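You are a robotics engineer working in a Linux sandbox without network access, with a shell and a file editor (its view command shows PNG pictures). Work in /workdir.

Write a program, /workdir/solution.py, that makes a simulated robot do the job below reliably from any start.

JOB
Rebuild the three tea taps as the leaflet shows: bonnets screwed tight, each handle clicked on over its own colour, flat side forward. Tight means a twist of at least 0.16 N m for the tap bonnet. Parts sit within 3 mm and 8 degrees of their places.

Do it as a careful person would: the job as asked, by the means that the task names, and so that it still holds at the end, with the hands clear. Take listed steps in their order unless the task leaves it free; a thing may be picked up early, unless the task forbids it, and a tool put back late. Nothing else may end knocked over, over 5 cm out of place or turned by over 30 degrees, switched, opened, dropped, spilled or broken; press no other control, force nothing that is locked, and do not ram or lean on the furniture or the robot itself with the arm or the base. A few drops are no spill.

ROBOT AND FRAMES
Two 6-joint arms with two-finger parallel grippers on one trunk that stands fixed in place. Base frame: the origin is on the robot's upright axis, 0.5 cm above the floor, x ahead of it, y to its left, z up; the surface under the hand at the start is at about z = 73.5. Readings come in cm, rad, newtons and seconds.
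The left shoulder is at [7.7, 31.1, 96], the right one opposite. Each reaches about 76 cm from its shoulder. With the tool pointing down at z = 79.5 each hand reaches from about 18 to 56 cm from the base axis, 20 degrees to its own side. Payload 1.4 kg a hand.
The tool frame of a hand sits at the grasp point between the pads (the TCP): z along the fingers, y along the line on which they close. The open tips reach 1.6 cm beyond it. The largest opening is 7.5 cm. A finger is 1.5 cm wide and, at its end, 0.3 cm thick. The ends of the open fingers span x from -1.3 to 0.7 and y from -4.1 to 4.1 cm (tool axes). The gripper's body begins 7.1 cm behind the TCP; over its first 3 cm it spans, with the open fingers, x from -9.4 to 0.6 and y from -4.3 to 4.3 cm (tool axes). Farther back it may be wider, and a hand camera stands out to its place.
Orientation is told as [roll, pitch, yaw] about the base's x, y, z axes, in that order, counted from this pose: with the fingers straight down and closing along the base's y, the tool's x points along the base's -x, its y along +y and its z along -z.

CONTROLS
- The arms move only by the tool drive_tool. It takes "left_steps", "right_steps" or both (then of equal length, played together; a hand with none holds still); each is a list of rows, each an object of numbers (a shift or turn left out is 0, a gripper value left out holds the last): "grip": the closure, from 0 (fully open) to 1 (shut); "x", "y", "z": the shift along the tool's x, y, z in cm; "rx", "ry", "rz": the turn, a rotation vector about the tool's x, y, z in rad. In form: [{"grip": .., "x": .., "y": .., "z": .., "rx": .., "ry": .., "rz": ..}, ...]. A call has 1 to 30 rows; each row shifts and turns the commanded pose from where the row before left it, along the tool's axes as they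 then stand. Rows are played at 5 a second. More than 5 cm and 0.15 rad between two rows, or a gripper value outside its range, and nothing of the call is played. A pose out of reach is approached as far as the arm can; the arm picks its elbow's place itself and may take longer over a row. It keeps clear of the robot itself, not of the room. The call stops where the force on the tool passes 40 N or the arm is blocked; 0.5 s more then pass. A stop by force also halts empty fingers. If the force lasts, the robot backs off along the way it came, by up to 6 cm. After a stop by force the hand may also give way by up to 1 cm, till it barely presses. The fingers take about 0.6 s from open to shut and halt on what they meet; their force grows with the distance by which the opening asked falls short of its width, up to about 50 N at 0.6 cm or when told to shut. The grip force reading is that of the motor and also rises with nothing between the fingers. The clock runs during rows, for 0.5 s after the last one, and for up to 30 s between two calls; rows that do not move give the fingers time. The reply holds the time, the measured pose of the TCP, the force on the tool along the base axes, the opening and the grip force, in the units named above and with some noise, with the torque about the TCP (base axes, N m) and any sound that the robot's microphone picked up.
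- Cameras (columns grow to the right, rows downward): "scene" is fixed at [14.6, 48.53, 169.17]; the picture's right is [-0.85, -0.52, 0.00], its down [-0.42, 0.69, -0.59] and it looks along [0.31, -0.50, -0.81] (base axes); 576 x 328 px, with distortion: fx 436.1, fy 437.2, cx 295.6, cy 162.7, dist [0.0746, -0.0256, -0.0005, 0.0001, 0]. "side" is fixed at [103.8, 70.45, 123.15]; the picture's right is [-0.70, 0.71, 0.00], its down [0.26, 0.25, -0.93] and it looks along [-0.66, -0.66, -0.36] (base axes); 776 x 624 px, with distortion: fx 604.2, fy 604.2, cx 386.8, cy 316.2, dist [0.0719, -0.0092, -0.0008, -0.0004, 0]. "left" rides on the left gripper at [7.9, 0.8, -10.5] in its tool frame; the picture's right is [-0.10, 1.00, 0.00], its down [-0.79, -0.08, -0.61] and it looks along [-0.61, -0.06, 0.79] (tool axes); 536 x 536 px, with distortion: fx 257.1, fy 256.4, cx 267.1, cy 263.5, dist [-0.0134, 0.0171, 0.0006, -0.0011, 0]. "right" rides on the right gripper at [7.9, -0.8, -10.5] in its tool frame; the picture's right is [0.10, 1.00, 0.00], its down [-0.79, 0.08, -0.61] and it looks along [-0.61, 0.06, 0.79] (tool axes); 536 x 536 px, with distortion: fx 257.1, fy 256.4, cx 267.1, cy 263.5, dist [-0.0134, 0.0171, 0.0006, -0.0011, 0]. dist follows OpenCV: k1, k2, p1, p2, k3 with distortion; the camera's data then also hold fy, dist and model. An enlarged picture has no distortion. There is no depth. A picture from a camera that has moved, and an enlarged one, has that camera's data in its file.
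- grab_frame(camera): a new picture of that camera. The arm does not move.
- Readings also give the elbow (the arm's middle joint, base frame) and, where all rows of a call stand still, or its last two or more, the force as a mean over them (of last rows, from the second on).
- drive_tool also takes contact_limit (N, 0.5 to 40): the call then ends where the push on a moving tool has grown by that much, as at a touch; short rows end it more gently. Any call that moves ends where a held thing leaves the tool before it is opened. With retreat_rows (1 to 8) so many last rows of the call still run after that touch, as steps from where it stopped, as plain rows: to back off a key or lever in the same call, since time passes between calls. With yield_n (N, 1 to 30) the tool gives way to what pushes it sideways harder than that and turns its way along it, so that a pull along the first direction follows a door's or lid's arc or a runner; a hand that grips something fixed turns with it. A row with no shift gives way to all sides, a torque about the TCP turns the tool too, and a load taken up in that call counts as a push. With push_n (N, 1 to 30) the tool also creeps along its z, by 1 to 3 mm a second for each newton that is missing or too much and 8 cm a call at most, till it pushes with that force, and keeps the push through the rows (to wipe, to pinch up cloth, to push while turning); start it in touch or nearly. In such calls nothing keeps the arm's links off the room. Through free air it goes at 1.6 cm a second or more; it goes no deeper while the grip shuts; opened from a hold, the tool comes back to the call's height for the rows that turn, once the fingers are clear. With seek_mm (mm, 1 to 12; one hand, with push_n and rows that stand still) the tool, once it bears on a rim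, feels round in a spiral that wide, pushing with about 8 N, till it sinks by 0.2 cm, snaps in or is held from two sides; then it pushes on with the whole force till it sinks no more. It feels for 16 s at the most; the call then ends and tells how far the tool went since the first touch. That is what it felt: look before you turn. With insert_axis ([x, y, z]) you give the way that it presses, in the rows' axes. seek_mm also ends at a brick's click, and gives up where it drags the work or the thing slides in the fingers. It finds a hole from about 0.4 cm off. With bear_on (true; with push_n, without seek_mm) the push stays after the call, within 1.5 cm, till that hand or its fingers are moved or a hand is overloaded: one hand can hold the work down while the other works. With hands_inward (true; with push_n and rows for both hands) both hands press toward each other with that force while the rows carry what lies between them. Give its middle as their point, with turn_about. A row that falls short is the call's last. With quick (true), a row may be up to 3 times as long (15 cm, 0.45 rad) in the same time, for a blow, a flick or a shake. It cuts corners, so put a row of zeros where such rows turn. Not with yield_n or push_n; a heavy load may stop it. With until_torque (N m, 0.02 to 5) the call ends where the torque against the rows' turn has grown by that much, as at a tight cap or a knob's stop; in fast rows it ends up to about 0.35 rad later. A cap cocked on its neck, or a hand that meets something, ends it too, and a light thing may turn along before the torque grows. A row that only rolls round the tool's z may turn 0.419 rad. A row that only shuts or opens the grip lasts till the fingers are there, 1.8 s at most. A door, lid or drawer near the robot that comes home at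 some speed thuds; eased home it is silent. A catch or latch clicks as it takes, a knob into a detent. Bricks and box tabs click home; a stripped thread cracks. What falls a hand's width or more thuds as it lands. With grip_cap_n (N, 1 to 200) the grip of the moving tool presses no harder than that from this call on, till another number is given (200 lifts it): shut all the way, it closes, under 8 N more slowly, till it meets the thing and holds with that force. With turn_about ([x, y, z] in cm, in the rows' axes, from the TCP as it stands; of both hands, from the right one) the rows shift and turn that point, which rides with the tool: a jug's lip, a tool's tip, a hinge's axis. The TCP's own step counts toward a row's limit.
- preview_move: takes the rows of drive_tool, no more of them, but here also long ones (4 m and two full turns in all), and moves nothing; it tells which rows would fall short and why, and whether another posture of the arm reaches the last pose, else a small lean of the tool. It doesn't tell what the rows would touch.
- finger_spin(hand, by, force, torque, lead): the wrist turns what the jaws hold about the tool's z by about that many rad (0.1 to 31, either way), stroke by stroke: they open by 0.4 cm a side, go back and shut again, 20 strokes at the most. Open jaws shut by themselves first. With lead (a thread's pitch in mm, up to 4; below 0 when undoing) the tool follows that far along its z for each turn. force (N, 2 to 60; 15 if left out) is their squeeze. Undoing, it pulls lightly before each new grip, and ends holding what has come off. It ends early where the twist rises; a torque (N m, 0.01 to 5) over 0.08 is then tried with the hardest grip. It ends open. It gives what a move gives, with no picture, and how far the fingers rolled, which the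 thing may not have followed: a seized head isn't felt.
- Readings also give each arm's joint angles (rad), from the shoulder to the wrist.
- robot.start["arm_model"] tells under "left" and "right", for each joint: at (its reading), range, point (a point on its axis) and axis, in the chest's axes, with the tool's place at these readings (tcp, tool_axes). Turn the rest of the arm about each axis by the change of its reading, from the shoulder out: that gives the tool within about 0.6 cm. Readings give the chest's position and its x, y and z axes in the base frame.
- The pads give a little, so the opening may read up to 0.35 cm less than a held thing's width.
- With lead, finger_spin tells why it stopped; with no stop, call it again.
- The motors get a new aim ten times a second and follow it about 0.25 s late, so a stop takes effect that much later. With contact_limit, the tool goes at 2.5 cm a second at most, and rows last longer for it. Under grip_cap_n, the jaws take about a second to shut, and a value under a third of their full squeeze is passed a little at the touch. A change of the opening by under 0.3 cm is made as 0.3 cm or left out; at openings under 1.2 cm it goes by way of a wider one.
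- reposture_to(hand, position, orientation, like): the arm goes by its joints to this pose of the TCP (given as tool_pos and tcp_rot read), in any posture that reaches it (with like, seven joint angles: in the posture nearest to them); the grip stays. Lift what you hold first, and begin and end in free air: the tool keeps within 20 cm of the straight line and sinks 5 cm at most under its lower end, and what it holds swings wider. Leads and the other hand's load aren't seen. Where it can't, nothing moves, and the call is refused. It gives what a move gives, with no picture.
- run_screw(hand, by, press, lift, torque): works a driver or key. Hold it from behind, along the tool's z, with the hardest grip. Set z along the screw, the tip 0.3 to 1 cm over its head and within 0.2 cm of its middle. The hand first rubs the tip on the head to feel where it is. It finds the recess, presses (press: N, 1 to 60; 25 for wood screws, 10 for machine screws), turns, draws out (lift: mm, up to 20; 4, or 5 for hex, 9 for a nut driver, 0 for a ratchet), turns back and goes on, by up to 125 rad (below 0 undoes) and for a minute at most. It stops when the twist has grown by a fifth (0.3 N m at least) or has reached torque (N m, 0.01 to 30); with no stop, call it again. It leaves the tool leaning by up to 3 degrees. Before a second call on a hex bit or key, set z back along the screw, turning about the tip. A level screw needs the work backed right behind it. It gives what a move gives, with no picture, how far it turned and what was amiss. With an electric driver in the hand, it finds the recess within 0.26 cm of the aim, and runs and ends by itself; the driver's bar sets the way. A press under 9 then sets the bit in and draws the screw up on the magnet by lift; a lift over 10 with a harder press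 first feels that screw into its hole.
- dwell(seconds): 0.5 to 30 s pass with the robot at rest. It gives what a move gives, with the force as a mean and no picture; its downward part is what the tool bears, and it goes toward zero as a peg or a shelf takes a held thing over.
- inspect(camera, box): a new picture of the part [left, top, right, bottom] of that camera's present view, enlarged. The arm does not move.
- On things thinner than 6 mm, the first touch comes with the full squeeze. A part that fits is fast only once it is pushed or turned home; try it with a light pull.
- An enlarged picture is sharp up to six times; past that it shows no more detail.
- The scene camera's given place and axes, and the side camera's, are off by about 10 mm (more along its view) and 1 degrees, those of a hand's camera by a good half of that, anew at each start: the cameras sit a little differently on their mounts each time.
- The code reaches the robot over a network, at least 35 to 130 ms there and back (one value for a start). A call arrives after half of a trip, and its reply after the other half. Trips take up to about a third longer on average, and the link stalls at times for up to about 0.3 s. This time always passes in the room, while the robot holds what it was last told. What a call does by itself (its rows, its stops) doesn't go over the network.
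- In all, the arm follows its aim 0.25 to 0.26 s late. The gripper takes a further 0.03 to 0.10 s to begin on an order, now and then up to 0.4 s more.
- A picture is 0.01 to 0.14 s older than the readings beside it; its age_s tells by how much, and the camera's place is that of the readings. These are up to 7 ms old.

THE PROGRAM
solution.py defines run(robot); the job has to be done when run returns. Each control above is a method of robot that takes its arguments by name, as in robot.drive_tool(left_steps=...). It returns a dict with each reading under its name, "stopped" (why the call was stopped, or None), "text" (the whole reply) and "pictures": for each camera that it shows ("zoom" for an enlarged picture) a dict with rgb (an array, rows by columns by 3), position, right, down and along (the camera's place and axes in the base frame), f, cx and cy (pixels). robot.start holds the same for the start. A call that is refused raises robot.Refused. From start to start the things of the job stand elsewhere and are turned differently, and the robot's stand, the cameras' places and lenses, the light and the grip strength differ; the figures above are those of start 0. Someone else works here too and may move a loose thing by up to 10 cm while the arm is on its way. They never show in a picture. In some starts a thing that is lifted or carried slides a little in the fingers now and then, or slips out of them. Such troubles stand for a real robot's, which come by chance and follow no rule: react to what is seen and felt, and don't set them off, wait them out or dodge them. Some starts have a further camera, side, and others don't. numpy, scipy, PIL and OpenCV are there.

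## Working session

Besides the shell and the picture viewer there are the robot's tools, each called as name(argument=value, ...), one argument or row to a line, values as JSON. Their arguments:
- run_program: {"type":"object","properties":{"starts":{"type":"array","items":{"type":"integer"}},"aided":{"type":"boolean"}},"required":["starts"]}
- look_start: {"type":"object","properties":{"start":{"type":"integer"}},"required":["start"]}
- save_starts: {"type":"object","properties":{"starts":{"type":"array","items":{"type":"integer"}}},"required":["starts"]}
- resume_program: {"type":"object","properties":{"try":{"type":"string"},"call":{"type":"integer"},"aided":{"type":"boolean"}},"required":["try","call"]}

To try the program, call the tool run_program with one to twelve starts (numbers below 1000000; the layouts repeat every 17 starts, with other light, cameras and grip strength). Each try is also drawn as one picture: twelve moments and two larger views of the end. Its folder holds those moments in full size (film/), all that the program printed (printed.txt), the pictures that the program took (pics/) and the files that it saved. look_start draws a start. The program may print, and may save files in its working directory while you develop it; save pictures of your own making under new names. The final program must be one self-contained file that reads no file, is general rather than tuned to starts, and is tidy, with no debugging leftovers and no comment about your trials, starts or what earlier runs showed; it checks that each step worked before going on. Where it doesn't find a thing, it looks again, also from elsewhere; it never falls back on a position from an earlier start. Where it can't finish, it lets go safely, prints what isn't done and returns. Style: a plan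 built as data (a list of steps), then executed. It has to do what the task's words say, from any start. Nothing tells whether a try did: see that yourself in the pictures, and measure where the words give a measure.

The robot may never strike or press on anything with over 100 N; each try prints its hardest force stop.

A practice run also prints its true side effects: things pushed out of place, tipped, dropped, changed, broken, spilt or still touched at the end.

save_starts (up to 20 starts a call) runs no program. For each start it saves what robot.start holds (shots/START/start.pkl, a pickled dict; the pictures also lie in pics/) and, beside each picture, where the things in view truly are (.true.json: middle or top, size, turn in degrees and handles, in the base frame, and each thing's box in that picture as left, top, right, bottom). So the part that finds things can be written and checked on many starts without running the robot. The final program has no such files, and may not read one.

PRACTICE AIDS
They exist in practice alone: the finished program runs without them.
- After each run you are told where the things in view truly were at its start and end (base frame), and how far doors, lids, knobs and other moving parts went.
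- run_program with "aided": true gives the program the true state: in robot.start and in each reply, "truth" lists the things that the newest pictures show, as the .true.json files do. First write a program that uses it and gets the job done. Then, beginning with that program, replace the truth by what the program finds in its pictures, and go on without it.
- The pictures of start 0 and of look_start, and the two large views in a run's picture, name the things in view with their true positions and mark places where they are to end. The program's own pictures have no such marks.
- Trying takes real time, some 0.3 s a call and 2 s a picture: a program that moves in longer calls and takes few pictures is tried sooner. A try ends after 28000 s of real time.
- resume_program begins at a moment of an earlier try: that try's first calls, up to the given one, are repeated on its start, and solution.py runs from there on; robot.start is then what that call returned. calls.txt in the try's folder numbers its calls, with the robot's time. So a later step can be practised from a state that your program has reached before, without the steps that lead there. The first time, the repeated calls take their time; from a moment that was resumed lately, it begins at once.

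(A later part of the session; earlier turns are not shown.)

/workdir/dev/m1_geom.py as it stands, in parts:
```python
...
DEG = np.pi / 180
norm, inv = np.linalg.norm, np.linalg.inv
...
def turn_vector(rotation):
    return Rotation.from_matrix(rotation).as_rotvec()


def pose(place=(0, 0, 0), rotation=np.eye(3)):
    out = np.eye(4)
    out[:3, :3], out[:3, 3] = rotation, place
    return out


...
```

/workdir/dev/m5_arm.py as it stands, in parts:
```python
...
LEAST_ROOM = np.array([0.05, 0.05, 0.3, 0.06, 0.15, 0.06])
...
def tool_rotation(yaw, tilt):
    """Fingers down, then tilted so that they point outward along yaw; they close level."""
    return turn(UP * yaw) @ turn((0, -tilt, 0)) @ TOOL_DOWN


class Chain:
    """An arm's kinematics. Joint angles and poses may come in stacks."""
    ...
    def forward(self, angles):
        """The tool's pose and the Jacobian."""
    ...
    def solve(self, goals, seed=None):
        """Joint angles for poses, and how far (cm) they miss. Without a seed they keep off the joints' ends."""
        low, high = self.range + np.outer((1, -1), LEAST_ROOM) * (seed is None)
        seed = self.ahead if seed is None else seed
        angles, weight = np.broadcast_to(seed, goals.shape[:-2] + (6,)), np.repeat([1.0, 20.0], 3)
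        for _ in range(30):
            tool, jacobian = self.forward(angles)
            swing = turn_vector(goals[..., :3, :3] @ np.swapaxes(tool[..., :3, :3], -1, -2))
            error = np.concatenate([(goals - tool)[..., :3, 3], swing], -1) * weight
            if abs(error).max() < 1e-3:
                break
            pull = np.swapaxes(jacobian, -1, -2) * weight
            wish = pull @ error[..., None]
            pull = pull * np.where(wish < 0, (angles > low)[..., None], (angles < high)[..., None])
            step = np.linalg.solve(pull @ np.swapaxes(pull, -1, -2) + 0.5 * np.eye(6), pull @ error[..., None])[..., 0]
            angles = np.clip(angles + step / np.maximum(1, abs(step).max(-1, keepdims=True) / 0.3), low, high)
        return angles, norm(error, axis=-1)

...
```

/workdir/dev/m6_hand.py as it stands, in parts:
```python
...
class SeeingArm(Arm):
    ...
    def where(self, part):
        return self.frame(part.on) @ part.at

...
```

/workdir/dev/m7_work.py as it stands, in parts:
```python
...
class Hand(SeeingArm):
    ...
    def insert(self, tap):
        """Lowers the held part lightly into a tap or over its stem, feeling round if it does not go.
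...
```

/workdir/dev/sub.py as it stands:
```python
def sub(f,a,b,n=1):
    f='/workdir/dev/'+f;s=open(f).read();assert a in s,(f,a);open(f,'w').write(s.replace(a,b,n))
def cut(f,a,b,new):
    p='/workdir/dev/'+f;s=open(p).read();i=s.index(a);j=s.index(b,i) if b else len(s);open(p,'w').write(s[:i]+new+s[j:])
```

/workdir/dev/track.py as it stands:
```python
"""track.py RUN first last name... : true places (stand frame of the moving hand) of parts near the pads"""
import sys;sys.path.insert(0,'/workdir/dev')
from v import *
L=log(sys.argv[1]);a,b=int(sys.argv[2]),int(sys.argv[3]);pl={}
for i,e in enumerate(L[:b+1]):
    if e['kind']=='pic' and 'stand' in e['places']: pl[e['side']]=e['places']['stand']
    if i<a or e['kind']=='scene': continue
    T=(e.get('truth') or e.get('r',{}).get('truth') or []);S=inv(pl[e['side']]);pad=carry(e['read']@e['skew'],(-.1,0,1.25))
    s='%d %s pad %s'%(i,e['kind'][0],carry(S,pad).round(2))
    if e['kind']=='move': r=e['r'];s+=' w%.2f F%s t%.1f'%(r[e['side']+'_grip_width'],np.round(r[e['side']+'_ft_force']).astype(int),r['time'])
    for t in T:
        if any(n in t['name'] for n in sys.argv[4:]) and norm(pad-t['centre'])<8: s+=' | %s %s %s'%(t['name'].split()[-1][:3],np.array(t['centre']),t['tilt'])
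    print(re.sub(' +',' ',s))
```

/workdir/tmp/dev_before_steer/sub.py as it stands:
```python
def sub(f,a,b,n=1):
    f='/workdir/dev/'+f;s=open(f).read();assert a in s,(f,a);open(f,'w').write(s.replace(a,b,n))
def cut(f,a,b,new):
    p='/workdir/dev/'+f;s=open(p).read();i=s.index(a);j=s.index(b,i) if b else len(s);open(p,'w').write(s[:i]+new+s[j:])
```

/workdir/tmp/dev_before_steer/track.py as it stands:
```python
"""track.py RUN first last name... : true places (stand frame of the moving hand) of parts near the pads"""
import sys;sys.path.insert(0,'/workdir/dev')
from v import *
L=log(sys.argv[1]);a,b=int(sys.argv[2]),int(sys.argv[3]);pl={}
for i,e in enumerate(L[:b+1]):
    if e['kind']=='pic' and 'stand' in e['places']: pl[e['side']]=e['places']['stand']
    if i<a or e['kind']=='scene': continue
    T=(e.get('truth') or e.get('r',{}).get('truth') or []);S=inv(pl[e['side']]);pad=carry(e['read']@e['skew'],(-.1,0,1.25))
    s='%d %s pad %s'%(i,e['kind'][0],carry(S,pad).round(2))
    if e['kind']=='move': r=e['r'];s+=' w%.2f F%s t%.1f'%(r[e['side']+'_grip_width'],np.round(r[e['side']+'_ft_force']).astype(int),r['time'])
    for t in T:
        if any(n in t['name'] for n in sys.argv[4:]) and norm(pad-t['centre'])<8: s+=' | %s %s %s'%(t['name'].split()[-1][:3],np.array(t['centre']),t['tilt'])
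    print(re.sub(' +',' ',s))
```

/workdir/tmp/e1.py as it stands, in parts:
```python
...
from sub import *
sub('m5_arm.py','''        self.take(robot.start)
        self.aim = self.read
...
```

```bash
cd /workdir && sed -n 622,757p runs/040_start338/out.txt | grep -v "look\|servo" | sed 's/  */ /g' | cut -c1-150; python3 dev/track.py 040_start338 668 745 stem spring bonnet | awk 'NR%2==0' | cut -c1-190
```

```text
 ease -0.04 [-0.05 -0.02 -0. ] 0.19
 examine 652 spring left 0.43 224 moved [-0.01 0. 0.01] [-0.31 -0.23 -0.02] alt 0 TRUE [49.7, 8.9, 84.7] tilt 0 yaw -116.0 d [ 0.1 0.1 -0.2]
 SWAY 653 [ 0.02 0.02 -0.04] 0.43 TRUE [49.6, 8.9, 85.0] tilt 0 yaw 173.0 d [ 0.3 0.1 -0.3]
 examine 658 spring stand 0.53 238 moved [ 0.02 -0.01 -0.01] [ 0.44 1.43 -6.84] alt 0 TRUE [49.7, 8.9, 84.7] tilt 0 yaw -116.0 d [ 0.2 0.1 -0.2]
 NOW [-0.04 0.03 9.29] 1 -36
 examine 659 stem stand 0.72 90 moved [-0.03 -0.01 -0.02] [-0.03 0.22 0. ] alt 0 TRUE [49.6, 8.9, 85.0] tilt 0 yaw 173.0 d [ 0.3 0.1 -0.2]
 NOW [-0.02 0.03 8.97] 0 -99
STEP 13 call 660 fit bonnet red attempt 0
 EASIEST right 10 38 0 0.49
 REGAIN 660 [ 0.03 -0.01 0.01 0.06 0.06 0.09] 2.85
 REGAIN 662 [ 0.02 -0.02 0.01 0.06 0. 0. ] 7.47
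 examine 667 bonnet peg board 0.52 407 moved [-0.07 -0.01 0.03] [-0.18 -0.23 0. ] alt 0 TRUE [55.2, -28.9, 76.7] tilt 0 yaw -93.0 d [ 0.3 -0.1 -0.7]
 closed 672 4.12 [ 0.22 -0.09 0.16]
 REGAIN 674 [ 0.08 -0.07 0.03 0.07 0.06 0.09] 4.12
 examine 677 bonnet right 0.53 495 moved [-0.02 -0.04 0.03] [0.07 0.08 0.02] alt 0 TRUE [49.0, 9.2, 91.3] tilt 1 yaw -47.0 d [ 0.4 -0.5 -0.2]
 examine 685 bonnet right 0.55 495 moved [ 0.01 0.01 -0. ] [ 0.09 -0.12 0. ] alt 0 TRUE [49.6, 9.0, 89.7] tilt 0 yaw -46.0 d [ 0.4 -0.4 -0.2]
 steer 685 0 [-0.04 0.1 4.39] [1.7 1.8 0.4] 0 [-0.09 0.19 -0.19]
 steer 686 0 [-0.08 0.04 4.13] [ 0.9 1.2 -0.8] 0 [-0.04 0.08 -0.11]
 steer 687 0 [ 0.05 -0.06 4. ] [1.4 0.6 0.6] 0.12 [-0.15 0.13 -0.03]
 steer 688 0 [ 0.01 -0.1 3.73] [ 1.6 1. -0.8] 0.09 [-0.09 0.03 -0.01]
 steer 689 0 [ 0.07 -0.04 3.64] [ 0.7 0.9 -0.8] 0.24 [-0.29 0.24 0.01]
 steer 690 0 [ 0.12 -0.07 3.55] [-1. 0.2 -0.7] 0.38 [-0.21 0.32 0.15]
 steer 691 0 [ 0.17 -0.02 3.6 ] [0.6 0.8 0. ] 0.64 [-0.32 0.44 0.16]
 steer 692 0 [ 0.08 -0. 3.38] [-0.2 -0.3 0.3] 0.61 [-0.45 0.24 0.12]
 steer 693 0 [0.11 0.03 3.39] [ 0.3 -0.2 0.2] 0.81 [-0.49 0.29 0.11]
 lower 694 0 [ 0.13 -0.06 3.46] [-2.2 -1.7 0.4] 4.12 0
 lower 695 0 [ 0.08 -0.07 3.31] [-1.4 -1.8 0.1] 4.12 0
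 lower 696 0 [ 0.08 -0.03 3.07] [1.8 1.2 0.8] 4.12 0
 lower 697 0 [ 0.05 -0.06 2.96] [-0.8 -1.2 0.6] 4.12 0
 lower 698 0 [ 0.09 -0.03 2.74] [1.1 0.4 0.9] 4.12 0.20
 lower 699 0 [ 0.09 -0.03 2.75] [ 0.2 -0.2 -0.1] 4.12 0
 lower 700 0 [ 0.03 -0.08 2.28] [1.5 1.3 0.6] 4.12 0.20
 lower 701 0 [ 0.01 -0.1 1.87] [-2.5 -1.2 -0.5] 4.12 0
 lower 702 0 [0.13 0.03 1.95] [ 2.4 1.9 -0.1] 4.12 0
 lower 703 0 [ 0.02 -0.07 1.43] [-1.4 0. 0.2] 4.12 0.20
 lower 704 0 [ 0.05 -0.05 1.21] [0. 0.1 0.6] 4.12 0
 lower 705 0 [ 0.03 -0.07 1.13] [1.4 0.8 0.1] 4.12 0
 lower 706 0 [ 0.01 -0.09 0.66] [0. 0.1 0.6] 4.12 0.20
 lower 707 0 [0.01 0.02 0.43] [-0.6 -0.5 -0.2] 4.08 0
 lower 708 0 [0.01 0.02 0.41] [1.7 0.9 3. ] 4.08 0
 lower 709 0 [0.01 0.01 0.23] [-3.7 -2.1 3.6] 4.08 0.20
 lower 710 0 [-0.06 -0.15 0.23] [1.4 0.9 0.5] 4.05 0
 lower 711 0 [ 0.01 -0.09 0.15] [-1.9 -0.6 1.7] 4.05 0.20
 lower 712 0 [ 0.01 -0.06 0.1 ] [-0.7 -1. 4.2] 4.05 0.40
 lower 713 2 [-0.01 -0.08 0.1 ] [-2.2 -1.7 1.5] 4.05 0
 lower 714 4 [-0.04 -0.11 0.05] [-1. -0.7 3.8] 4.05 0
 LOWERED 0 0 9.30
 examine 715 bonnet right 0.45 443 moved [-0.13 -0.11 0.24] [ 6.34 -7.52 -0.01] alt 0 TRUE [49.5, 8.7, 85.5] tilt 10 yaw -26.0 d [ 0.4 -0.4 -0.4]
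 examine 744 bonnet right 0.13 456 moved [ 0.08 -0.03 -0.01] [ 4.4 -2.53 0.05] alt 0 TRUE [49.0, 8.4, 90.3] tilt 44 yaw -36.0 d [ 0.6 -0.4 0.2]
TROUBLE 744 the bonnet has moved in the fingers
STEP 13 call 745 fit bonnet red attempt 1
 examine 750 bonnet right 0.11 461 moved [ 0.06 -0.05 0.01] [ 4.33 -2.46 -0.52] alt 0 TRUE [43.8, 3.9, 85.3] tilt 25 yaw -34.0 d [ 0.6 -0.4 0.3]
 LAY 1.45 0 0
 REGAIN 751 [ 0.26 -0.14 1.01 0.06 1.1 0.06] 3.98
 REGAIN 753 [-0.14 -0.01 0.07 -0. -0.27 -0.02] 3.98
TROUBLE 753 the right arm does not reach that far
STEP 13 call 754 fit bonnet red attempt 2
 examine 759 bonnet right 0.08 456 moved [ 0.13 -0.03 -0.52] [ 3.3 -3.4 0.04] alt 5 TRUE [43.8, 3.3, 90.0] tilt 27 yaw -33.0 d [ 0.5 -0.4 -0.7]
 LAY 1.45 0 0
 REGAIN 760 [-0.23 -0.04 -0.3 0.09 -0.47 0.14] 3.98
 lower 763 0 [-0.15 -0.06 1.86] [-0.7 -0.2 -0.3] 3.98 0
 lower 764 0 [0.17 0.07 1.62] [-0.3 0.3 -0.5] 3.98 0
 lower 765 0 [0.07 0.02 1.41] [-0.4 -0.5 2. ] 3.98 0
 lower 766 0 [0.07 0.02 1.41] [-0.1 0.4 4.9] 3.98 0
 lower 767 0 [0.07 0.03 1.4 ] [-1.3 -0.2 7.1] 3.98 0.20
 lower 768 0 [0.08 0.03 1.4 ] [-0.2 -0.7 10.2] 3.98 0.40
 lower 769 2 [0.05 0.03 1.39] [-0.3 -1.5 9.4] 3.98 0
 lower 770 4 [0.03 0.03 1.38] [-0.6 -0.6 6.8] 3.98 0
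 examine 774 bonnet stand 0.49 447 moved [ 0.4 1.72 -1.16] [0.89 1.71 0.01] alt 0 TRUE [32.4, -14.3, 75.9] tilt 0 yaw 4.0 d [-0.1 0. -0.3]
 EASIEST right 11 38 -10 0.43
 REGAIN 775 [-0. 0.02 0.01 -0.03 0.12 -0.05] 5.28
 examine 781 bonnet peg board 0.57 404 moved [-0.08 -0.02 0.04] [ 0.17 -0.09 -0. ] alt 0 TRUE [55.0, -34.4, 76.7] tilt 0 yaw -93.0 d [ 0.2 0. -0.7]
 closed 788 4.08 [ 0.03 -0.02 0.12]
 REGAIN 790 [ 0.17 -0.01 -0. 0. 0.4 -0. ] 4.08
 examine 793 bonnet right 0.52 479 moved [-0.02 -0.02 0.04] [-0.22 -0.02 0. ] alt 0 TRUE [49.2, 8.4, 92.1] tilt 2 yaw -36.0 d [ 0.4 -0.4 -0.4]
 examine 800 bonnet right 0.52 478 moved [ 0.01 0.01 -0. ] [ 0.05 -0.18 -0. ] alt 0 TRUE [49.6, 8.9, 89.5] tilt 0 yaw -36.0 d [ 0.4 -0.4 -0.3]
 steer 800 0 [-0.08 -0.01 4.15] [-1.9 -0.9 -0.9] 0 [ 0.17 0. -0.06]
 steer 801 0 [-0.09 -0.02 3.91] [-0.1 0.1 0.7] 0.01 [ 0.35 -0.15 -0.12]
 steer 802 0 [-0.06 0.03 3.61] [-0.2 -0.3 0.4] 0 [ 0.37 -0.21 -0.23]
 steer 803 0 [0.06 0.19 3.26] [ 0.3 -0.4 -0.1] 0 [ 0. -0.09 -0.08]
 steer 804 0 [-0.09 0.06 2.73] [1.4 1. 0.2] 0 [ 0.19 -0.3 -0.08]
 steer 805 0 [-0.02 0.05 2.62] [ 0.3 -0.1 0. ] 0.14 [ 0.04 -0.13 -0.02]
 steer 806 0 [-0.07 -0.01 2.17] [0.7 0.8 0.7] 0 [ 0.04 -0.13 -0.02]
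 steer 807 0 [-0.01 0.03 2.05] [ 1.1 -0.5 0.3] 0.13 [-0.09 0.07 -0.04]
 steer 808 0 [0.08 0.11 2.12] [0.4 1.6 0.4] 0.43 [-0.22 0.18 -0. ]
 steer 809 0 [0.03 0.02 1.79] [ 0.2 -0.3 -0.4] 0.31 [-0.21 0.19 0.01]
 steer 810 0 [ 0.06 -0.02 1.65] [ 0.1 -0.1 0.3] 0.39 [-0.21 0.26 -0.01]
 steer 811 0 [ 0.03 -0.04 1.49] [-0.1 -0.4 -0.1] 0.44 [-0.14 0.1 0.05]
 steer 812 0 [ 0.07 -0.01 1.45] [-0.1 0.3 0.3] 0.60 [-0.19 0.21 0.01]
 steer 813 0 [ 0.04 -0.04 1.06] [1.4 0.7 0.7] 0.41 [-0. -0.01 0.01]
 steer 814 0 [-0.03 -0.1 0.71] [-0.9 -1.1 -0.2] 0.27 [ 0.08 -0.09 -0.01]
 steer 815 0 [-0.05 -0.11 0.43] [1.5 0.8 0.8] 0.21 [ 0.22 -0.27 0.02]
 steer 816 0 [ 0.05 -0.02 0.21] [-0.7 -0.1 -0.6] 0.22 [ 0.04 -0.13 0.08]
 steer 817 0 [0.02 0.12 0. ] [-1.5 -0.4 0. ] 0.20 [-0.27 -0.27 -0.1 ]
 lower 818 0 [0.05 0.13 0.26] [1.1 0.3 2. ] 4.10 0
 lower 819 0 [0.04 0.12 0.2 ] [ 0.8 -1.7 5.1] 4.10 0.20
 lower 820 0 [0.01 0.14 0.14] [-2.8 -2.3 5.7] 4.10 0.40
 lower 821 2 [-0.01 0.12 0.21] [1. 0.6 2.8] 4.10 0
 lower 822 4 [-0.02 0.09 0.15] [1.6 1. 4.4] 4.10 0
 LOWERED 0 0 9.40
 examine 823 bonnet right 0.50 431 moved [-0.07 -0.07 -0.02] [-0.71 -0.02 0.01] alt 0 TRUE [49.7, 8.9, 85.3] tilt 0 yaw -39.0 d [ 0.3 -0.4 -0.4]
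 examine 829 bonnet stand 0.53 463 moved [-0. -0.01 0.02] [-0.22 0.06 0. ] alt 0 TRUE [49.7, 8.9, 85.3] tilt 0 yaw -39.0 d [ 0.3 -0.3 -0.2]
 NOW [-0.03 -0.03 9.44] 0 49
STEP 14 call 830 tighten bonnet red attempt 0
 EASIEST left 11 18 20 0.19
 REGAIN 830 [ 0.02 0.03 0.03 -0. 0. 0. ] 5.30
 REGAIN 832 [ 0.01 0.04 -0. -0.02 -0. -0.11] 4.85
669 p pad [ 3.17 -28.55 1.57] | bon [ 55.4 -23.4 76.7] 0 | bon [ 55.2 -28.9 76.7] 0 | bon [ 55. -34.4 76.7] 0
671 m pad [ 3.35 -28.59 1.67] w4.12 F[0 0 0] t695.1 | bon [ 55.4 -23.4 76.7] 0 | bon [ 55.2 -29. 76.7] 0 | bon [ 55. -34.4 76.7] 0
673 m pad [ 3.21 -28.59 4.38] w4.12 F[ 0 0 -2] t698.3 | bon [ 55.4 -23.4 76.7] 0 | bon [ 55. -29. 79.3] 0 | bon [ 55. -34.4 76.7] 0
675 m pad [ 0.03 9.79 16.77] w4.12 F[-3 -3 -1] t704.3 | ste [49.6 8.9 85. ] 0 | spr [49.7 8.9 84.7] 0 | bon [49. 9.2 91.3] 1
677 p pad [-0.46 10.01 16.62] | ste [49.6 8.9 85. ] 0 | spr [49.7 8.9 84.7] 0 | bon [49. 9.2 91.3] 1
679 m pad [-0.02 9.73 15.22] w4.12 F[ 2 1 -1] t707.5 | ste [49.6 8.9 85. ] 0 | spr [49.7 8.9 84.7] 0 | bon [49.5 8.9 89.9] 0
681 m pad [ 0.18 9.81 15.43] w4.12 F[ 0 1 -1] t709.1 | ste [49.6 8.9 85. ] 0 | spr [49.7 8.9 84.7] 0 | bon [49.6 9. 90.1] 0
683 m pad [ 0.14 9.85 15.04] w4.12 F[2 2 0] t710.7 | ste [49.6 8.9 85. ] 0 | spr [49.7 8.9 84.7] 0 | bon [49.6 9. 89.7] 0
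685 p pad [ 0.15 9.77 15.02] | ste [49.6 8.9 85. ] 0 | spr [49.7 8.9 84.7] 0 | bon [49.6 9. 89.7] 0
687 m pad [ 0.23 9.6 14.63] w4.12 F[1 1 1] t713.5 | ste [49.6 8.9 85. ] 0 | spr [49.7 8.9 84.7] 0 | bon [49.7 8.8 89.4] 0
689 m pad [ 0.25 9.62 14.27] w4.12 F[ 1 1 -1] t715.2 | ste [49.6 8.9 85. ] 0 | spr [49.7 8.9 84.7] 0 | bon [49.8 8.8 89. ] 1
691 m pad [ 0.35 9.63 14.23] w4.12 F[1 1 0] t716.8 | ste [49.6 8.9 85. ] 0 | spr [49.7 8.9 84.7] 0 | bon [49.8 8.9 89. ] 1
693 m pad [ 0.29 9.68 14.02] w4.12 F[0 0 0] t718.4 | ste [49.6 8.9 85. ] 0 | spr [49.7 8.9 84.7] 0 | bon [49.8 8.9 88.8] 1
695 m pad [ 0.26 9.6 13.69] w4.12 F[-1 -2 0] t720.0 | ste [49.6 8.9 85. ] 0 | spr [49.7 8.9 84.7] 0 | bon [49.8 8.9 88.5] 1
697 m pad [ 0.22 9.61 13.35] w4.12 F[-1 -1 1] t721.7 | ste [49.6 8.9 85. ] 0 | spr [49.7 8.9 84.7] 0 | bon [49.8 8.8 88.1] 0
699 m pad [ 0.28 9.64 13.13] w4.12 F[0 0 0] t723.3 | ste [49.6 8.9 85. ] 0 | spr [49.7 8.9 84.7] 0 | bon [49.8 8.9 87.9] 1
701 m pad [ 0.19 9.57 12.25] w4.12 F[-2 -1 0] t724.9 | ste [49.6 8.9 85. ] 0 | spr [49.7 8.9 84.7] 0 | bon [49.7 8.8 87. ] 0
703 m pad [ 0.19 9.6 11.81] w4.12 F[-1 0 0] t726.6 | ste [49.6 8.9 85. ] 0 | spr [49.7 8.9 84.7] 0 | bon [49.7 8.8 86.6] 0
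705 m pad [ 0.21 9.6 11.51] w4.12 F[1 1 0] t728.2 | ste [49.6 8.9 85. ] 0 | spr [49.7 8.9 84.7] 0 | bon [49.7 8.8 86.3] 0
707 m pad [ 0.2 9.69 10.82] w4.08 F[-1 0 0] t730.0 | ste [49.7 9. 85.1] 4 | spr [49.8 9.1 84.7] 4 | bon [49.8 9.2 85.6] 2
709 m pad [ 0.19 9.68 10.61] w4.08 F[-4 -2 4] t731.8 | ste [49.8 9. 85.1] 5 | spr [49.8 9.1 84.8] 5 | bon [49.8 9.2 85.4] 4
711 m pad [ 0.19 9.58 10.53] w4.05 F[-2 -1 2] t733.5 | ste [49.5 8.7 85.1] 6 | spr [49.5 8.6 84.8] 6 | bon [49.5 8.7 85.6] 11
713 m pad [ 0.17 9.6 10.48] w4.05 F[-2 -2 2] t735.2 | ste [49.5 8.7 85.1] 5 | spr [49.5 8.7 84.7] 5 | bon [49.5 8.7 85.5] 10
715 p pad [ 0.14 9.57 10.43] | ste [49.5 8.7 85.1] 5 | spr [49.5 8.6 84.7] 5 | bon [49.5 8.7 85.5] 10
717 m pad [-1.69 8.13 11.51] w4.05 F[-1 -1 10] t743.1 | ste [49. 8.2 85.1] 26 | spr [49. 8.2 85.1] 30 | ste [50.3 -0.6 85. ] 0 | spr [50.3 -0.7 84.7] 0 | bon [48. 7.5 86.2] 15
719 m pad [-2.13 7.97 11.37] w4.00 F[ 0 0 10] t747.2 | ste [48.8 8.1 85.2] 34 | spr [48.7 8. 85.3] 26 | ste [50.3 -0.6 85. ] 0 | spr [50.3 -0.7 84.7] 0 | bon [47.6 7.3 86.1] 26
721 m pad [-1.98 8.15 11.07] w4.00 F[ 1 1 12] t751.3 | ste [48.7 8.2 85.2] 39 | spr [48.8 8.2 85. ] 43 | ste [50.3 -0.6 85. ] 0 | bon [47.6 7.3 85.8] 31
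723 m pad [-1.75 8.25 10.74] w4.00 F[ 1 1 11] t755.4 | ste [49. 8.3 84.9] 58 | spr [49.1 8.4 84.6] 56 | ste [50.3 -0.6 85. ] 0 | bon [47.8 7.5 85.5] 34
725 m pad [-2.63 7.45 11.28] w3.98 F[1 1 9] t758.3 | spr [48.4 7.6 84.9] 93 | ste [50.3 -0.6 85. ] 0 | spr [50.3 -0.7 84.7] 0 | bon [46.8 6.5 85.9] 35
727 m pad [-4.88 5.84 7.04] w3.98 F[-2 -2 -1] t763.5 | ste [50.3 -0.6 85. ] 0 | spr [50.3 -0.7 84.7] 0 | bon [44.8 4.8 81.5] 26
729 m pad [-5.04 5.69 6.85] w3.98 F[2 0 0] t769.6 | spr [50.3 -0.7 84.7] 0 | bon [43.7 3.8 79.6] 21
731 m pad [-5.92 5.1 5.8 ] w3.98 F[5 4 1] t775.9 | bon [43.9 3.9 80.3] 23
733 m pad [-4.95 6.14 5.71] w3.98 F[5 4 2] t779.9 | bon [44.4 4.6 80.6] 25
735 m pad [-3.75 7.04 8.24] w3.98 F[-1 0 -1] t786.5 | ste [50.3 -0.6 85. ] 0 | spr [50.3 -0.7 84.7] 0 | bon [45.6 5.6 83.3] 29
737 m pad [-3.42 7.25 8.73] w3.98 F[1 1 0] t791.8 | ste [50.3 -0.6 85. ] 0 | spr [50.3 -0.7 84.7] 0 | bon [45.8 5.8 83.5] 30
739 m pad [-4.5 6.51 7.18] w3.98 F[4 3 1] t797.6 | ste [50.3 -0.6 85. ] 0 | spr [50.3 -0.7 84.7] 0 | bon [44.8 4.9 82. ] 27
741 m pad [-0.2 9.49 14.65] w3.98 F[ 0 -1 -2] t804.9 | bon [48.7 8.3 90.1] 43
743 p pad [ 0.05 9.57 15.05] | bon [49. 8.4 90.3] 44
745 m pad [-21.57 40.09 21.88] w2.85 F[-1 -1 -1] t810.2
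```

```bash
cd /workdir && cat > /tmp/ik.py <<'EOF'
import sys;sys.path.insert(0,'/workdir/dev')
from v import *
from m5_arm import *
import pickle,time
from scipy.optimize import least_squares
s=pickle.loads(next(iter(pickle.load(open('/workdir/runs/040_start338/snaps.pkl','rb')).values())))[3]
ch=Chain(s,'right');rng=np.random.default_rng(0)
G=np.array([pose((rng.uniform(25,68),rng.uniform(-45,15),rng.uniform(75,105)),tool_rotation(rng.uniform(-1,1.2),rng.uniform(-20,70)*DEG)) for _ in range(1500)])
t=time.time();q,m=ch.solve(G);print('time',time.time()-t,'reached',(m<.05).mean())
low,high=ch.range+np.outer((1,-1),LEAST_ROOM);print(low,high)
def err(a,g):
    T=ch.forward(a)[0];return np.r_[(g-T)[:3,3],20*turn_vector(g[:3,:3]@T[:3,:3].T)]
idx=np.where(m>.05)[0][:200]
ref=np.array([norm(least_squares(err,np.clip(q[i],low+1e-6,high-1e-6),bounds=(low,high),args=(G[i],)).fun) for i in idx])
d=m[idx]-ref;print('excess over best: >0.1 %.2f  >1 %.2f  max %.1f'%((d>.1).mean(),(d>1).mean(),d.max()),'falsely unreachable',(ref<.02).sum())
for k in d.argsort()[::-1][:5]: print(m[idx[k]].round(2),ref[k].round(2),q[idx[k]].round(2))
P=ch.forward(q)[0];e=(P-G)[idx,:3,3];ok=ref<1.5;print('for best<1.5: shift max',abs(e[ok]).max(0),'lowest',e[ok,2].min())
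EOF
OMP_NUM_THREADS=1 python3 /tmp/ik.py
```

```text
time 0.12890148162841797 reached 0.6153333333333333
[-2.533 -1.486  0.335 -1.476  0.185 -1.999] [2.969 2.009 2.754 1.476 2.957 1.999]
excess over best: >0.1 0.40  >1 0.23  max 10.8 falsely unreachable 0
12.99 2.16 [0.72 1.42 0.33 0.86 1.77 0.38]
11.91 1.3 [-0.22  1.41  0.33  1.17  0.9  -1.27]
11.68 1.08 [ 0.34  0.95  0.33  1.13  1.08 -0.51]
12.12 1.57 [0.39 0.99 0.33 1.02 2.04 0.44]
11.33 1.04 [0.62 1.33 0.33 1.3  1.76 0.91]
for best<1.5: shift max [ 8.505  5.095 11.095] lowest -11.094676461111476
```

```bash
cd /workdir && python3 - <<'EOF'
import sys; sys.path.insert(0,'dev')
from sub import *
cut('m5_arm.py','            wish = pull @ error','            angles = np.clip(angles + step','''            damping = (0.5 + 8 * norm(error, axis=-1))[..., None, None] * np.eye(6)
            for _ in range(3):
                step = np.linalg.solve(pull @ np.swapaxes(pull, -1, -2) + damping, pull @ error[..., None])[..., 0]
                pull = pull * np.where(step < 0, angles > low, angles < high)[..., None]
''')
EOF
OMP_NUM_THREADS=1 python3 /tmp/ik.py; sed -i 's/0.5 + 8 \* norm/0.5 + 3 * norm/' dev/m5_arm.py;  OMP_NUM_THREADS=1 python3 /tmp/ik.py; sed -i 's/0.5 + 3 \* norm/0.5 + 20 * norm/' dev/m5_arm.py;  OMP_NUM_THREADS=1 python3 /tmp/ik.py
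```

```text
time 0.18417835235595703 reached 0.6153333333333333
[-2.533 -1.486  0.335 -1.476  0.185 -1.999] [2.969 2.009 2.754 1.476 2.957 1.999]
excess over best: >0.1 0.00  >1 0.00  max 0.1 falsely unreachable 0
4.26 4.2 [ 0.65  1.19  0.33  1.48  1.57 -0.32]
6.05 6.03 [0.76 1.09 0.33 1.48 2.   1.5 ]
4.05 4.03 [0.07 1.   0.33 1.48 1.69 0.57]
11.91 11.9 [0.66 1.14 0.33 1.48 1.45 0.4 ]
9.16 9.15 [ 0.2   1.    0.33  1.48  1.6  -0.47]
for best<1.5: shift max [0.933 0.616 0.823] lowest -0.8232454244268155
time 0.1828169822692871 reached 0.6153333333333333
[-2.533 -1.486  0.335 -1.476  0.185 -1.999] [2.969 2.009 2.754 1.476 2.957 1.999]
excess over best: >0.1 0.09  >1 0.00  max 0.8 falsely unreachable 0
1.26 0.51 [-0.14  0.95  0.33  1.48  1.11 -0.9 ]
5.85 5.26 [ 0.71  1.03  0.33  1.48  1.48 -0.49]
0.72 0.31 [ 0.75  1.09  0.33  1.48  1.49 -0.35]
6.9 6.53 [0.44 0.98 0.33 1.48 1.66 0.5 ]
10.24 9.88 [-0.03  1.15  0.33  1.48  1.66 -0.64]
for best<1.5: shift max [0.933 0.616 0.823] lowest -0.8232454244268013
time 0.1878805160522461 reached 0.6153333333333333
[-2.533 -1.486  0.335 -1.476  0.185 -1.999] [2.969 2.009 2.754 1.476 2.957 1.999]
excess over best: >0.1 0.00  >1 0.00  max 0.0 falsely unreachable 0
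7.17 7.16 [ 0.69  0.39  2.75 -0.9   1.31 -0.13]
4.85 4.85 [ 0.22 -1.01  2.75  0.39  1.9   0.18]
3.94 3.94 [ 0.32 -0.81  2.75  0.46  2.17  0.49]
10.04 10.04 [0.69 1.27 0.33 0.63 2.64 0.82]
6.3 6.3 [0.86 1.16 0.33 1.03 2.68 1.05]
for best<1.5: shift max [0.933 0.616 0.823] lowest -0.8232454244268155
```

```bash
cd /workdir && cat > dev/steer.py <<'EOF'
"""steer.py GLOB: steering statistics"""
import sys,re,glob,numpy as np,collections
np.set_printoptions(precision=2,suppress=True,linewidth=200)
S=collections.defaultdict(list);E=[]
for d in sorted(sum([glob.glob('/workdir/runs/'+g) for g in sys.argv[1:]],[])):
    seq=[];name=None;n=0;sw=0
    for l in open(d+'/out.txt'):
        m=re.match(r' +examine (\d+) (\w+) (left|right)',l)
        if m: name=m[2];seq=[]
        m=re.match(r' +steer (\d+) 0 \[(.*?)\] \[.*?\] (\S+) \[(.*?)\]',l)
        if m: seq.append(np.r_[np.array(m[2].split(),float),float(m[3]),np.array(m[4].split(),float),int(m[1])])
        if 'LOWERED' in l and seq: S[name].append((d[-3:],np.array(seq),l.split()[1:]));n=sw=0
        if ' ease 0.12' in l: n+=1
        if 'SWAY' in l: sw+=1
        if ' NOW ' in l and n: E.append((n,sw));n=0
for name,G in S.items():
    A=np.vstack([s[3:] for _,s,_ in G]);lag=np.array([s[:,3].max() for _,s,_ in G])
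    print(name,len(G),'lateral rms %.3f p99 %.2f'%(np.sqrt((A[:,:2]**2).sum(1).mean()),np.percentile(np.hypot(*A[:,:2].T),99)),'turn rms',A[:,4:7].std(0),'max lag',np.sort(lag)[-6:],'retries',sum(w[:2]!=['0','0'] for *_,w in G))
    for r,s,w in G:
        if s[-1,2]>.06: print('   early',r,int(s[-1,-1]),s[-1,:4],w)
print('ease rounds',collections.Counter(n for n,_ in E),'sway checks',collections.Counter(s for _,s in E))
EOF
python3 dev/steer.py '040_*'; python3 dev/feel.py '040_*'; OMP_NUM_THREADS=1 python3 dev/rel3.py '040_*'
```

```text
plug 36 lateral rms 0.097 p99 0.20 turn rms [0.16 0.22 0.14] max lag [0.56 0.58 0.61 0.66 0.7  0.86] retries 0
   early 336 104 [ 0.15 -0.08  0.76  0.7 ] ['0', '0', '9.13']
   early 343 52 [ 0.1  -0.15  0.4   0.86] ['0', '0', '9.10']
stem 72 lateral rms 0.105 p99 0.31 turn rms [0.18 0.23 0.1 ] max lag [0.82 0.82 0.85 0.87 0.87 0.89] retries 0
   early 336 360 [-0.02 -0.14  0.51  0.82] ['0', '0', '8.87']
   early 336 407 [ 0.1  -0.09  0.37  0.82] ['0', '0', '8.89']
   early 337 249 [ 0.19 -0.11  0.61  0.7 ] ['0', '0', '11.19']
   early 338 319 [ 0.08 -0.12  0.39  0.73] ['0', '0', '8.83']
   early 339 325 [ 0.16 -0.12  0.4   0.81] ['0', '0', '8.83']
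   early 340 220 [ 0.17 -0.06  0.25  0.79] ['0', '0', '11.20']
   early 340 278 [ 0.08 -0.07  0.66  0.87] ['0', '0', '11.13']
   early 340 379 [ 0.09 -0.07  1.52  0.81] ['0', '0', '8.93']
   early 341 321 [0.32 0.08 0.45 0.82] ['0', '0', '8.90']
   early 341 370 [0.1  0.   0.37 0.82] ['0', '0', '8.89']
   early 341 418 [ 0.08 -0.11  0.39  0.8 ] ['0', '0', '8.95']
   early 342 345 [ 0.07 -0.12  0.35  0.85] ['0', '0', '8.93']
   early 342 435 [ 0.2  -0.09  1.06  0.73] ['0', '0', '8.82']
   early 343 270 [0.14 0.   0.43 0.89] ['0', '0', '11.21']
   early 343 319 [ 0.04 -0.04  0.34  0.79] ['0', '0', '8.91']
   early 343 362 [ 0.19 -0.11  0.58  0.76] ['0', '0', '8.95']
   early 344 284 [ 0.1  -0.    0.31  0.72] ['0', '0', '11.15']
   early 344 329 [ 0.04 -0.06  0.27  0.72] ['0', '0', '8.86']
   early 345 363 [ 0.04 -0.11  1.77  0.73] ['0', '0', '8.88']
   early 346 240 [ 0.06 -0.02  1.24  0.81] ['0', '0', '11.08']
   early 346 296 [ 0.06 -0.11  0.34  0.74] ['0', '0', '8.93']
   early 347 203 [ 0.29 -0.05  0.37  0.72] ['0', '0', '11.13']
   early 347 304 [ 0.14 -0.05  1.8   0.71] ['0', '0', '8.87']
   early 347 427 [0.03 0.05 0.27 0.87] ['0', '0', '8.93']
spring 51 lateral rms 0.090 p99 0.20 turn rms [0.17 0.21 0.12] max lag [0.79 0.8  0.84 0.84 0.88 0.93] retries 0
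   early 337 438 [-0.11  0.07  2.41  0.79] ['0', '0', '12.86']
   early 338 456 [ 0.11 -0.15  0.88  0.88] ['0', '0', '11.32']
   early 339 512 [-0.01  0.01  3.3   0.76] ['0', '0', '13.75']
   early 340 492 [0.08 0.   0.73 0.84] ['0', '0', '11.17']
   early 340 597 [ 0.07 -0.05  2.98  0.84] ['0', '0', '13.43']
   early 340 670 [ 0.04 -0.02  1.2   0.74] ['0', '0', '11.64']
   early 341 465 [0.1  0.13 3.29 0.76] ['0', '0', '13.73']
   early 341 669 [ 0.12 -0.04  2.21  0.93] ['0', '0', '12.65']
   early 342 544 [ 0.03 -0.08  2.74  0.79] ['0', '0', '13.18']
   early 342 659 [ 0.14 -0.09  3.12  0.8 ] ['0', '0', '13.56']
   early 343 527 [ 0.14 -0.06  1.54  0.74] ['0', '0', '11.98']
   early 344 463 [-0.05 -0.06  1.68  0.71] ['0', '0', '12.13']
   early 345 574 [ 0.15 -0.13  2.05  0.75] ['0', '0', '12.49']
   early 346 492 [0.08 0.   2.91 0.75] ['0', '0', '13.35']
bonnet 37 lateral rms 0.091 p99 0.22 turn rms [0.14 0.21 0.1 ] max lag [0.83 0.83 0.84 0.84 0.86 0.86] retries 0
   early 336 695 [ 0.13 -0.05  2.54  0.84] ['0', '0', '9.34']
   early 336 1119 [0.03 0.03 3.54 0.73] ['0', '0', '9.27']
   early 337 1048 [ 0.02 -0.02  4.13  0.79] ['0', '0', '9.31']
   early 338 693 [0.11 0.03 3.39 0.81] ['0', '0', '9.30']
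   early 338 1016 [0.06 0.06 2.74 0.76] ['0', '0', '9.35']
   early 339 1103 [-0.09  0.17  2.45  0.71] ['0', '0', '9.30']
   early 340 763 [0.13 0.02 2.34 0.86] ['0', '0', '9.30']
   early 340 977 [0.09 0.02 3.72 0.81] ['0', '0', '9.32']
   early 341 808 [0.12 0.12 2.95 0.83] ['0', '0', '9.28']
   early 341 1056 [0.13 0.05 1.4  0.83] ['0', '0', '9.33']
   early 341 1286 [ 0.17 -0.02  2.89  0.81] ['0', '0', '9.27']
   early 342 739 [0.06 0.09 3.28 0.79] ['0', '0', '9.28']
   early 342 960 [0.14 0.05 3.34 0.86] ['0', '0', '9.32']
   early 343 682 [ 0.25 -0.08  3.3   0.81] ['0', '0', '9.29']
   early 343 907 [0.08 0.02 3.31 0.73] ['0', '0', '9.30']
   early 344 873 [0.21 0.14 3.18 0.84] ['0', '0', '9.29']
   early 344 1075 [-0.03  0.04  3.01  0.79] ['0', '0', '9.32']
   early 346 1108 [0.11 0.03 2.57 0.77] ['0', '0', '9.25']
   early 347 864 [0.14 0.05 4.21 0.74] ['0', '0', '9.30']
   early 347 1080 [0.04 0.01 3.03 0.81] ['0', '0', '9.32']
handle 36 lateral rms 0.096 p99 0.22 turn rms [0.17 0.25 0.18] max lag [0.74 0.76 0.79 0.83 0.86 1.01] retries 0
   early 336 1393 [0.1  0.07 1.59 0.73] ['0', '0', '11.87']
   early 337 1333 [-0.02  0.02  0.13  0.71] ['0', '0', '11.86']
   early 338 1517 [0.12 0.02 0.5  0.86] ['0', '0', '11.88']
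   early 339 1309 [0.27 0.17 2.41 1.01] ['0', '0', '11.83']
   early 340 1387 [-0.    0.08  0.21  0.76] ['0', '0', '11.84']
   early 341 1591 [0.07 0.05 0.2  0.74] ['0', '0', '11.84']
   early 343 1568 [ 0.13 -0.09  1.08  0.73] ['0', '0', '11.83']
   early 344 1365 [-0.03  0.02  1.4   0.83] ['0', '0', '11.87']
   early 344 1451 [0.09 0.03 0.27 0.79] ['0', '0', '11.86']
   early 346 1323 [0.01 0.14 0.43 0.73] ['0', '0', '11.88']
   early 347 1290 [0.05 0.01 1.12 0.74] ['0', '0', '11.82']
ease rounds Counter({1: 13, 2: 12, 3: 7, 4: 3, 6: 1}) sway checks Counter({1: 36})
plug {('0', '0'): '36/36'} []
stem {('0', '0'): '36/36'} []
spring {('0', '0'): '37/51'} [11.17, 11.32, 11.64, 11.98, 12.13, 12.49, 12.65, 12.86, 13.18, 13.35, 13.43, 13.56, 13.73, 13.75]
bonnet {('0', '0'): '37/37'} []
handle {('0', '0'): '36/36'} []
35 0
tt
   0.00 n  32 fling  0  yaw>=3 0.00  >=8 0.00
   1.00 n   2 fling  0  yaw>=3 0.00  >=8 0.00
   2.00 n   1 fling  0  yaw>=3 0.00  >=8 0.00
gap
  -0.10 n   1 fling  0  yaw>=3 0.00  >=8 0.00
   0.00 n  14 fling  0  yaw>=3 0.00  >=8 0.00
   0.10 n   9 fling  0  yaw>=3 0.00  >=8 0.00
   0.20 n   8 fling  0  yaw>=3 0.00  >=8 0.00
   0.30 n   2 fling  0  yaw>=3 0.00  >=8 0.00
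drop
   0.00 n   9 fling  0  yaw>=3 0.00  >=8 0.00
   0.10 n  13 fling  0  yaw>=3 0.00  >=8 0.00
   0.20 n   8 fling  0  yaw>=3 0.00  >=8 0.00
   0.30 n   3 fling  0  yaw>=3 0.00  >=8 0.00
   0.40 n   1 fling  0  yaw>=3 0.00  >=8 0.00
ecc
   0.00 n  13 fling  0  yaw>=3 0.00  >=8 0.00
   0.10 n  20 fling  0  yaw>=3 0.00  >=8 0.00
   0.20 n   1 fling  0  yaw>=3 0.00  >=8 0.00
ts
   0.00 n  14 fling  0  yaw>=3 0.00  >=8 0.00
   1.00 n  15 fling  0  yaw>=3 0.00  >=8 0.00
   2.00 n   4 fling  0  yaw>=3 0.00  >=8 0.00
   3.00 n   1 fling  0  yaw>=3 0.00  >=8 0.00
z
   9.20 n   1 fling  0  yaw>=3 0.00  >=8 0.00
   9.30 n  10 fling  0  yaw>=3 0.00  >=8 0.00
   9.40 n  13 fling  0  yaw>=3 0.00  >=8 0.00
   9.50 n  10 fling  0  yaw>=3 0.00  >=8 0.00
```

```bash
cd /workdir && cat > /tmp/st2.py <<'EOF'
import sys,re,glob,numpy as np,collections
np.set_printoptions(precision=2,suppress=True,linewidth=200)
for g in ('039_*','040_*'):
  S=[]
  for d in sorted(glob.glob('/workdir/runs/'+g)):
    seq=[];name=None
    for l in open(d+'/out.txt'):
        m=re.match(r' +examine (\d+) (\w+) (left|right)',l)
        if m: name,side=m[2],m[3];seq=[]
        m=re.match(r' +steer (\d+) 0 \[(.*?)\] \[(.*?)\] (\S+)',l)
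        if m: seq.append(np.r_[np.array(m[2].split(),float),np.array(m[3].split(),float),float(m[4])])
        if 'LOWERED' in l and len(seq)>6 and name in('spring','bonnet'):
            s=np.array(seq);a=-.5 if side=='left' else .5;s[:,:2]=s[:,:2]@[[np.cos(a),-np.sin(a)],[np.sin(a),np.cos(a)]];S.append((d[-3:],s))
  A=np.vstack([s[2:] for _,s in S]);print(g,len(S),'mean',A.mean(0),'sd',A.std(0))
  print(' fz max',np.sort([s[:,5].max() for _,s in S])[-8:],'rise',np.sort([s[:,5].max()-s[0,5] for _,s in S])[-8:])
  for k in (1,2,3,4): print(' autocorr',k,np.array([np.corrcoef(np.concatenate([s[2:-k,j] for _,s in S]),np.concatenate([s[2+k:,j] for _,s in S]))[0,1] for j in (0,1)]))
  print(' by step',*[np.array([s[k,:2] for _,s in S if len(s)>k]).mean(0) for k in range(10)])
  print(' sd by step',*[np.array([s[k,:2] for _,s in S if len(s)>k]).std(0) for k in range(10)])
  print(' dz',np.array([np.mean([s[k,2]-s[k+1,2] for _,s in S if len(s)>k+1]) for k in range(10)]))
EOF
python3 /tmp/st2.py
```

```text
039_* 43 mean [0.01 0.01 0.95 0.56 0.09 0.33 0.18] sd [0.09 0.04 1.03 1.32 0.9  0.65 0.16]
 fz max [1.6 1.6 1.6 1.6 1.7 1.9 2.6 5.6] rise [1.8 1.8 1.9 1.9 2.1 2.5 3.  6.3]
 autocorr 1 [0.37 0.88]
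 autocorr 2 [0.   0.77]
 autocorr 3 [-0.12  0.68]
 autocorr 4 [-0.19  0.58]
 by step [ 0.04 -0.01] [-0.03 -0.01] [-0.01 -0.  ] [-0.    0.01] [-0.02  0.  ] [-0.    0.01] [0.01 0.01] [0.   0.01] [0.02 0.01] [0.   0.01]
 sd by step [0.11 0.05] [0.09 0.05] [0.06 0.04] [0.07 0.03] [0.08 0.03] [0.1  0.04] [0.13 0.04] [0.1  0.04] [0.1  0.04] [0.11 0.04]
 dz [ 0.28  0.19  0.14 -0.68 -0.22 -0.31  0.02 -0.01  0.12  0.06]
040_* 83 mean [ 0.01 -0.    1.92  0.39 -0.04  0.3   0.23] sd [0.07 0.05 1.2  1.18 0.95 0.63 0.19]
 fz max [1.9 1.9 1.9 2.  2.  2.  2.  3. ] rise [1.7 1.8 1.9 1.9 2.1 2.3 2.7 3. ]
 autocorr 1 [0.25 0.88]
 autocorr 2 [-0.12  0.77]
 autocorr 3 [-0.2   0.64]
 autocorr 4 [-0.17  0.51]
 by step [0.03 0.01] [-0.    0.01] [-0.  0.] [-0.  0.] [-0.  0.] [ 0.01 -0.  ] [ 0.02 -0.  ] [ 0.03 -0.  ] [ 0.02 -0.  ] [ 0. -0.]
 sd by step [0.1  0.07] [0.08 0.06] [0.05 0.06] [0.07 0.06] [0.07 0.05] [0.07 0.05] [0.07 0.05] [0.06 0.05] [0.07 0.06] [0.08 0.06]
 dz [0.27 0.21 0.24 0.24 0.2  0.22 0.19 0.2  0.22 0.19]
```

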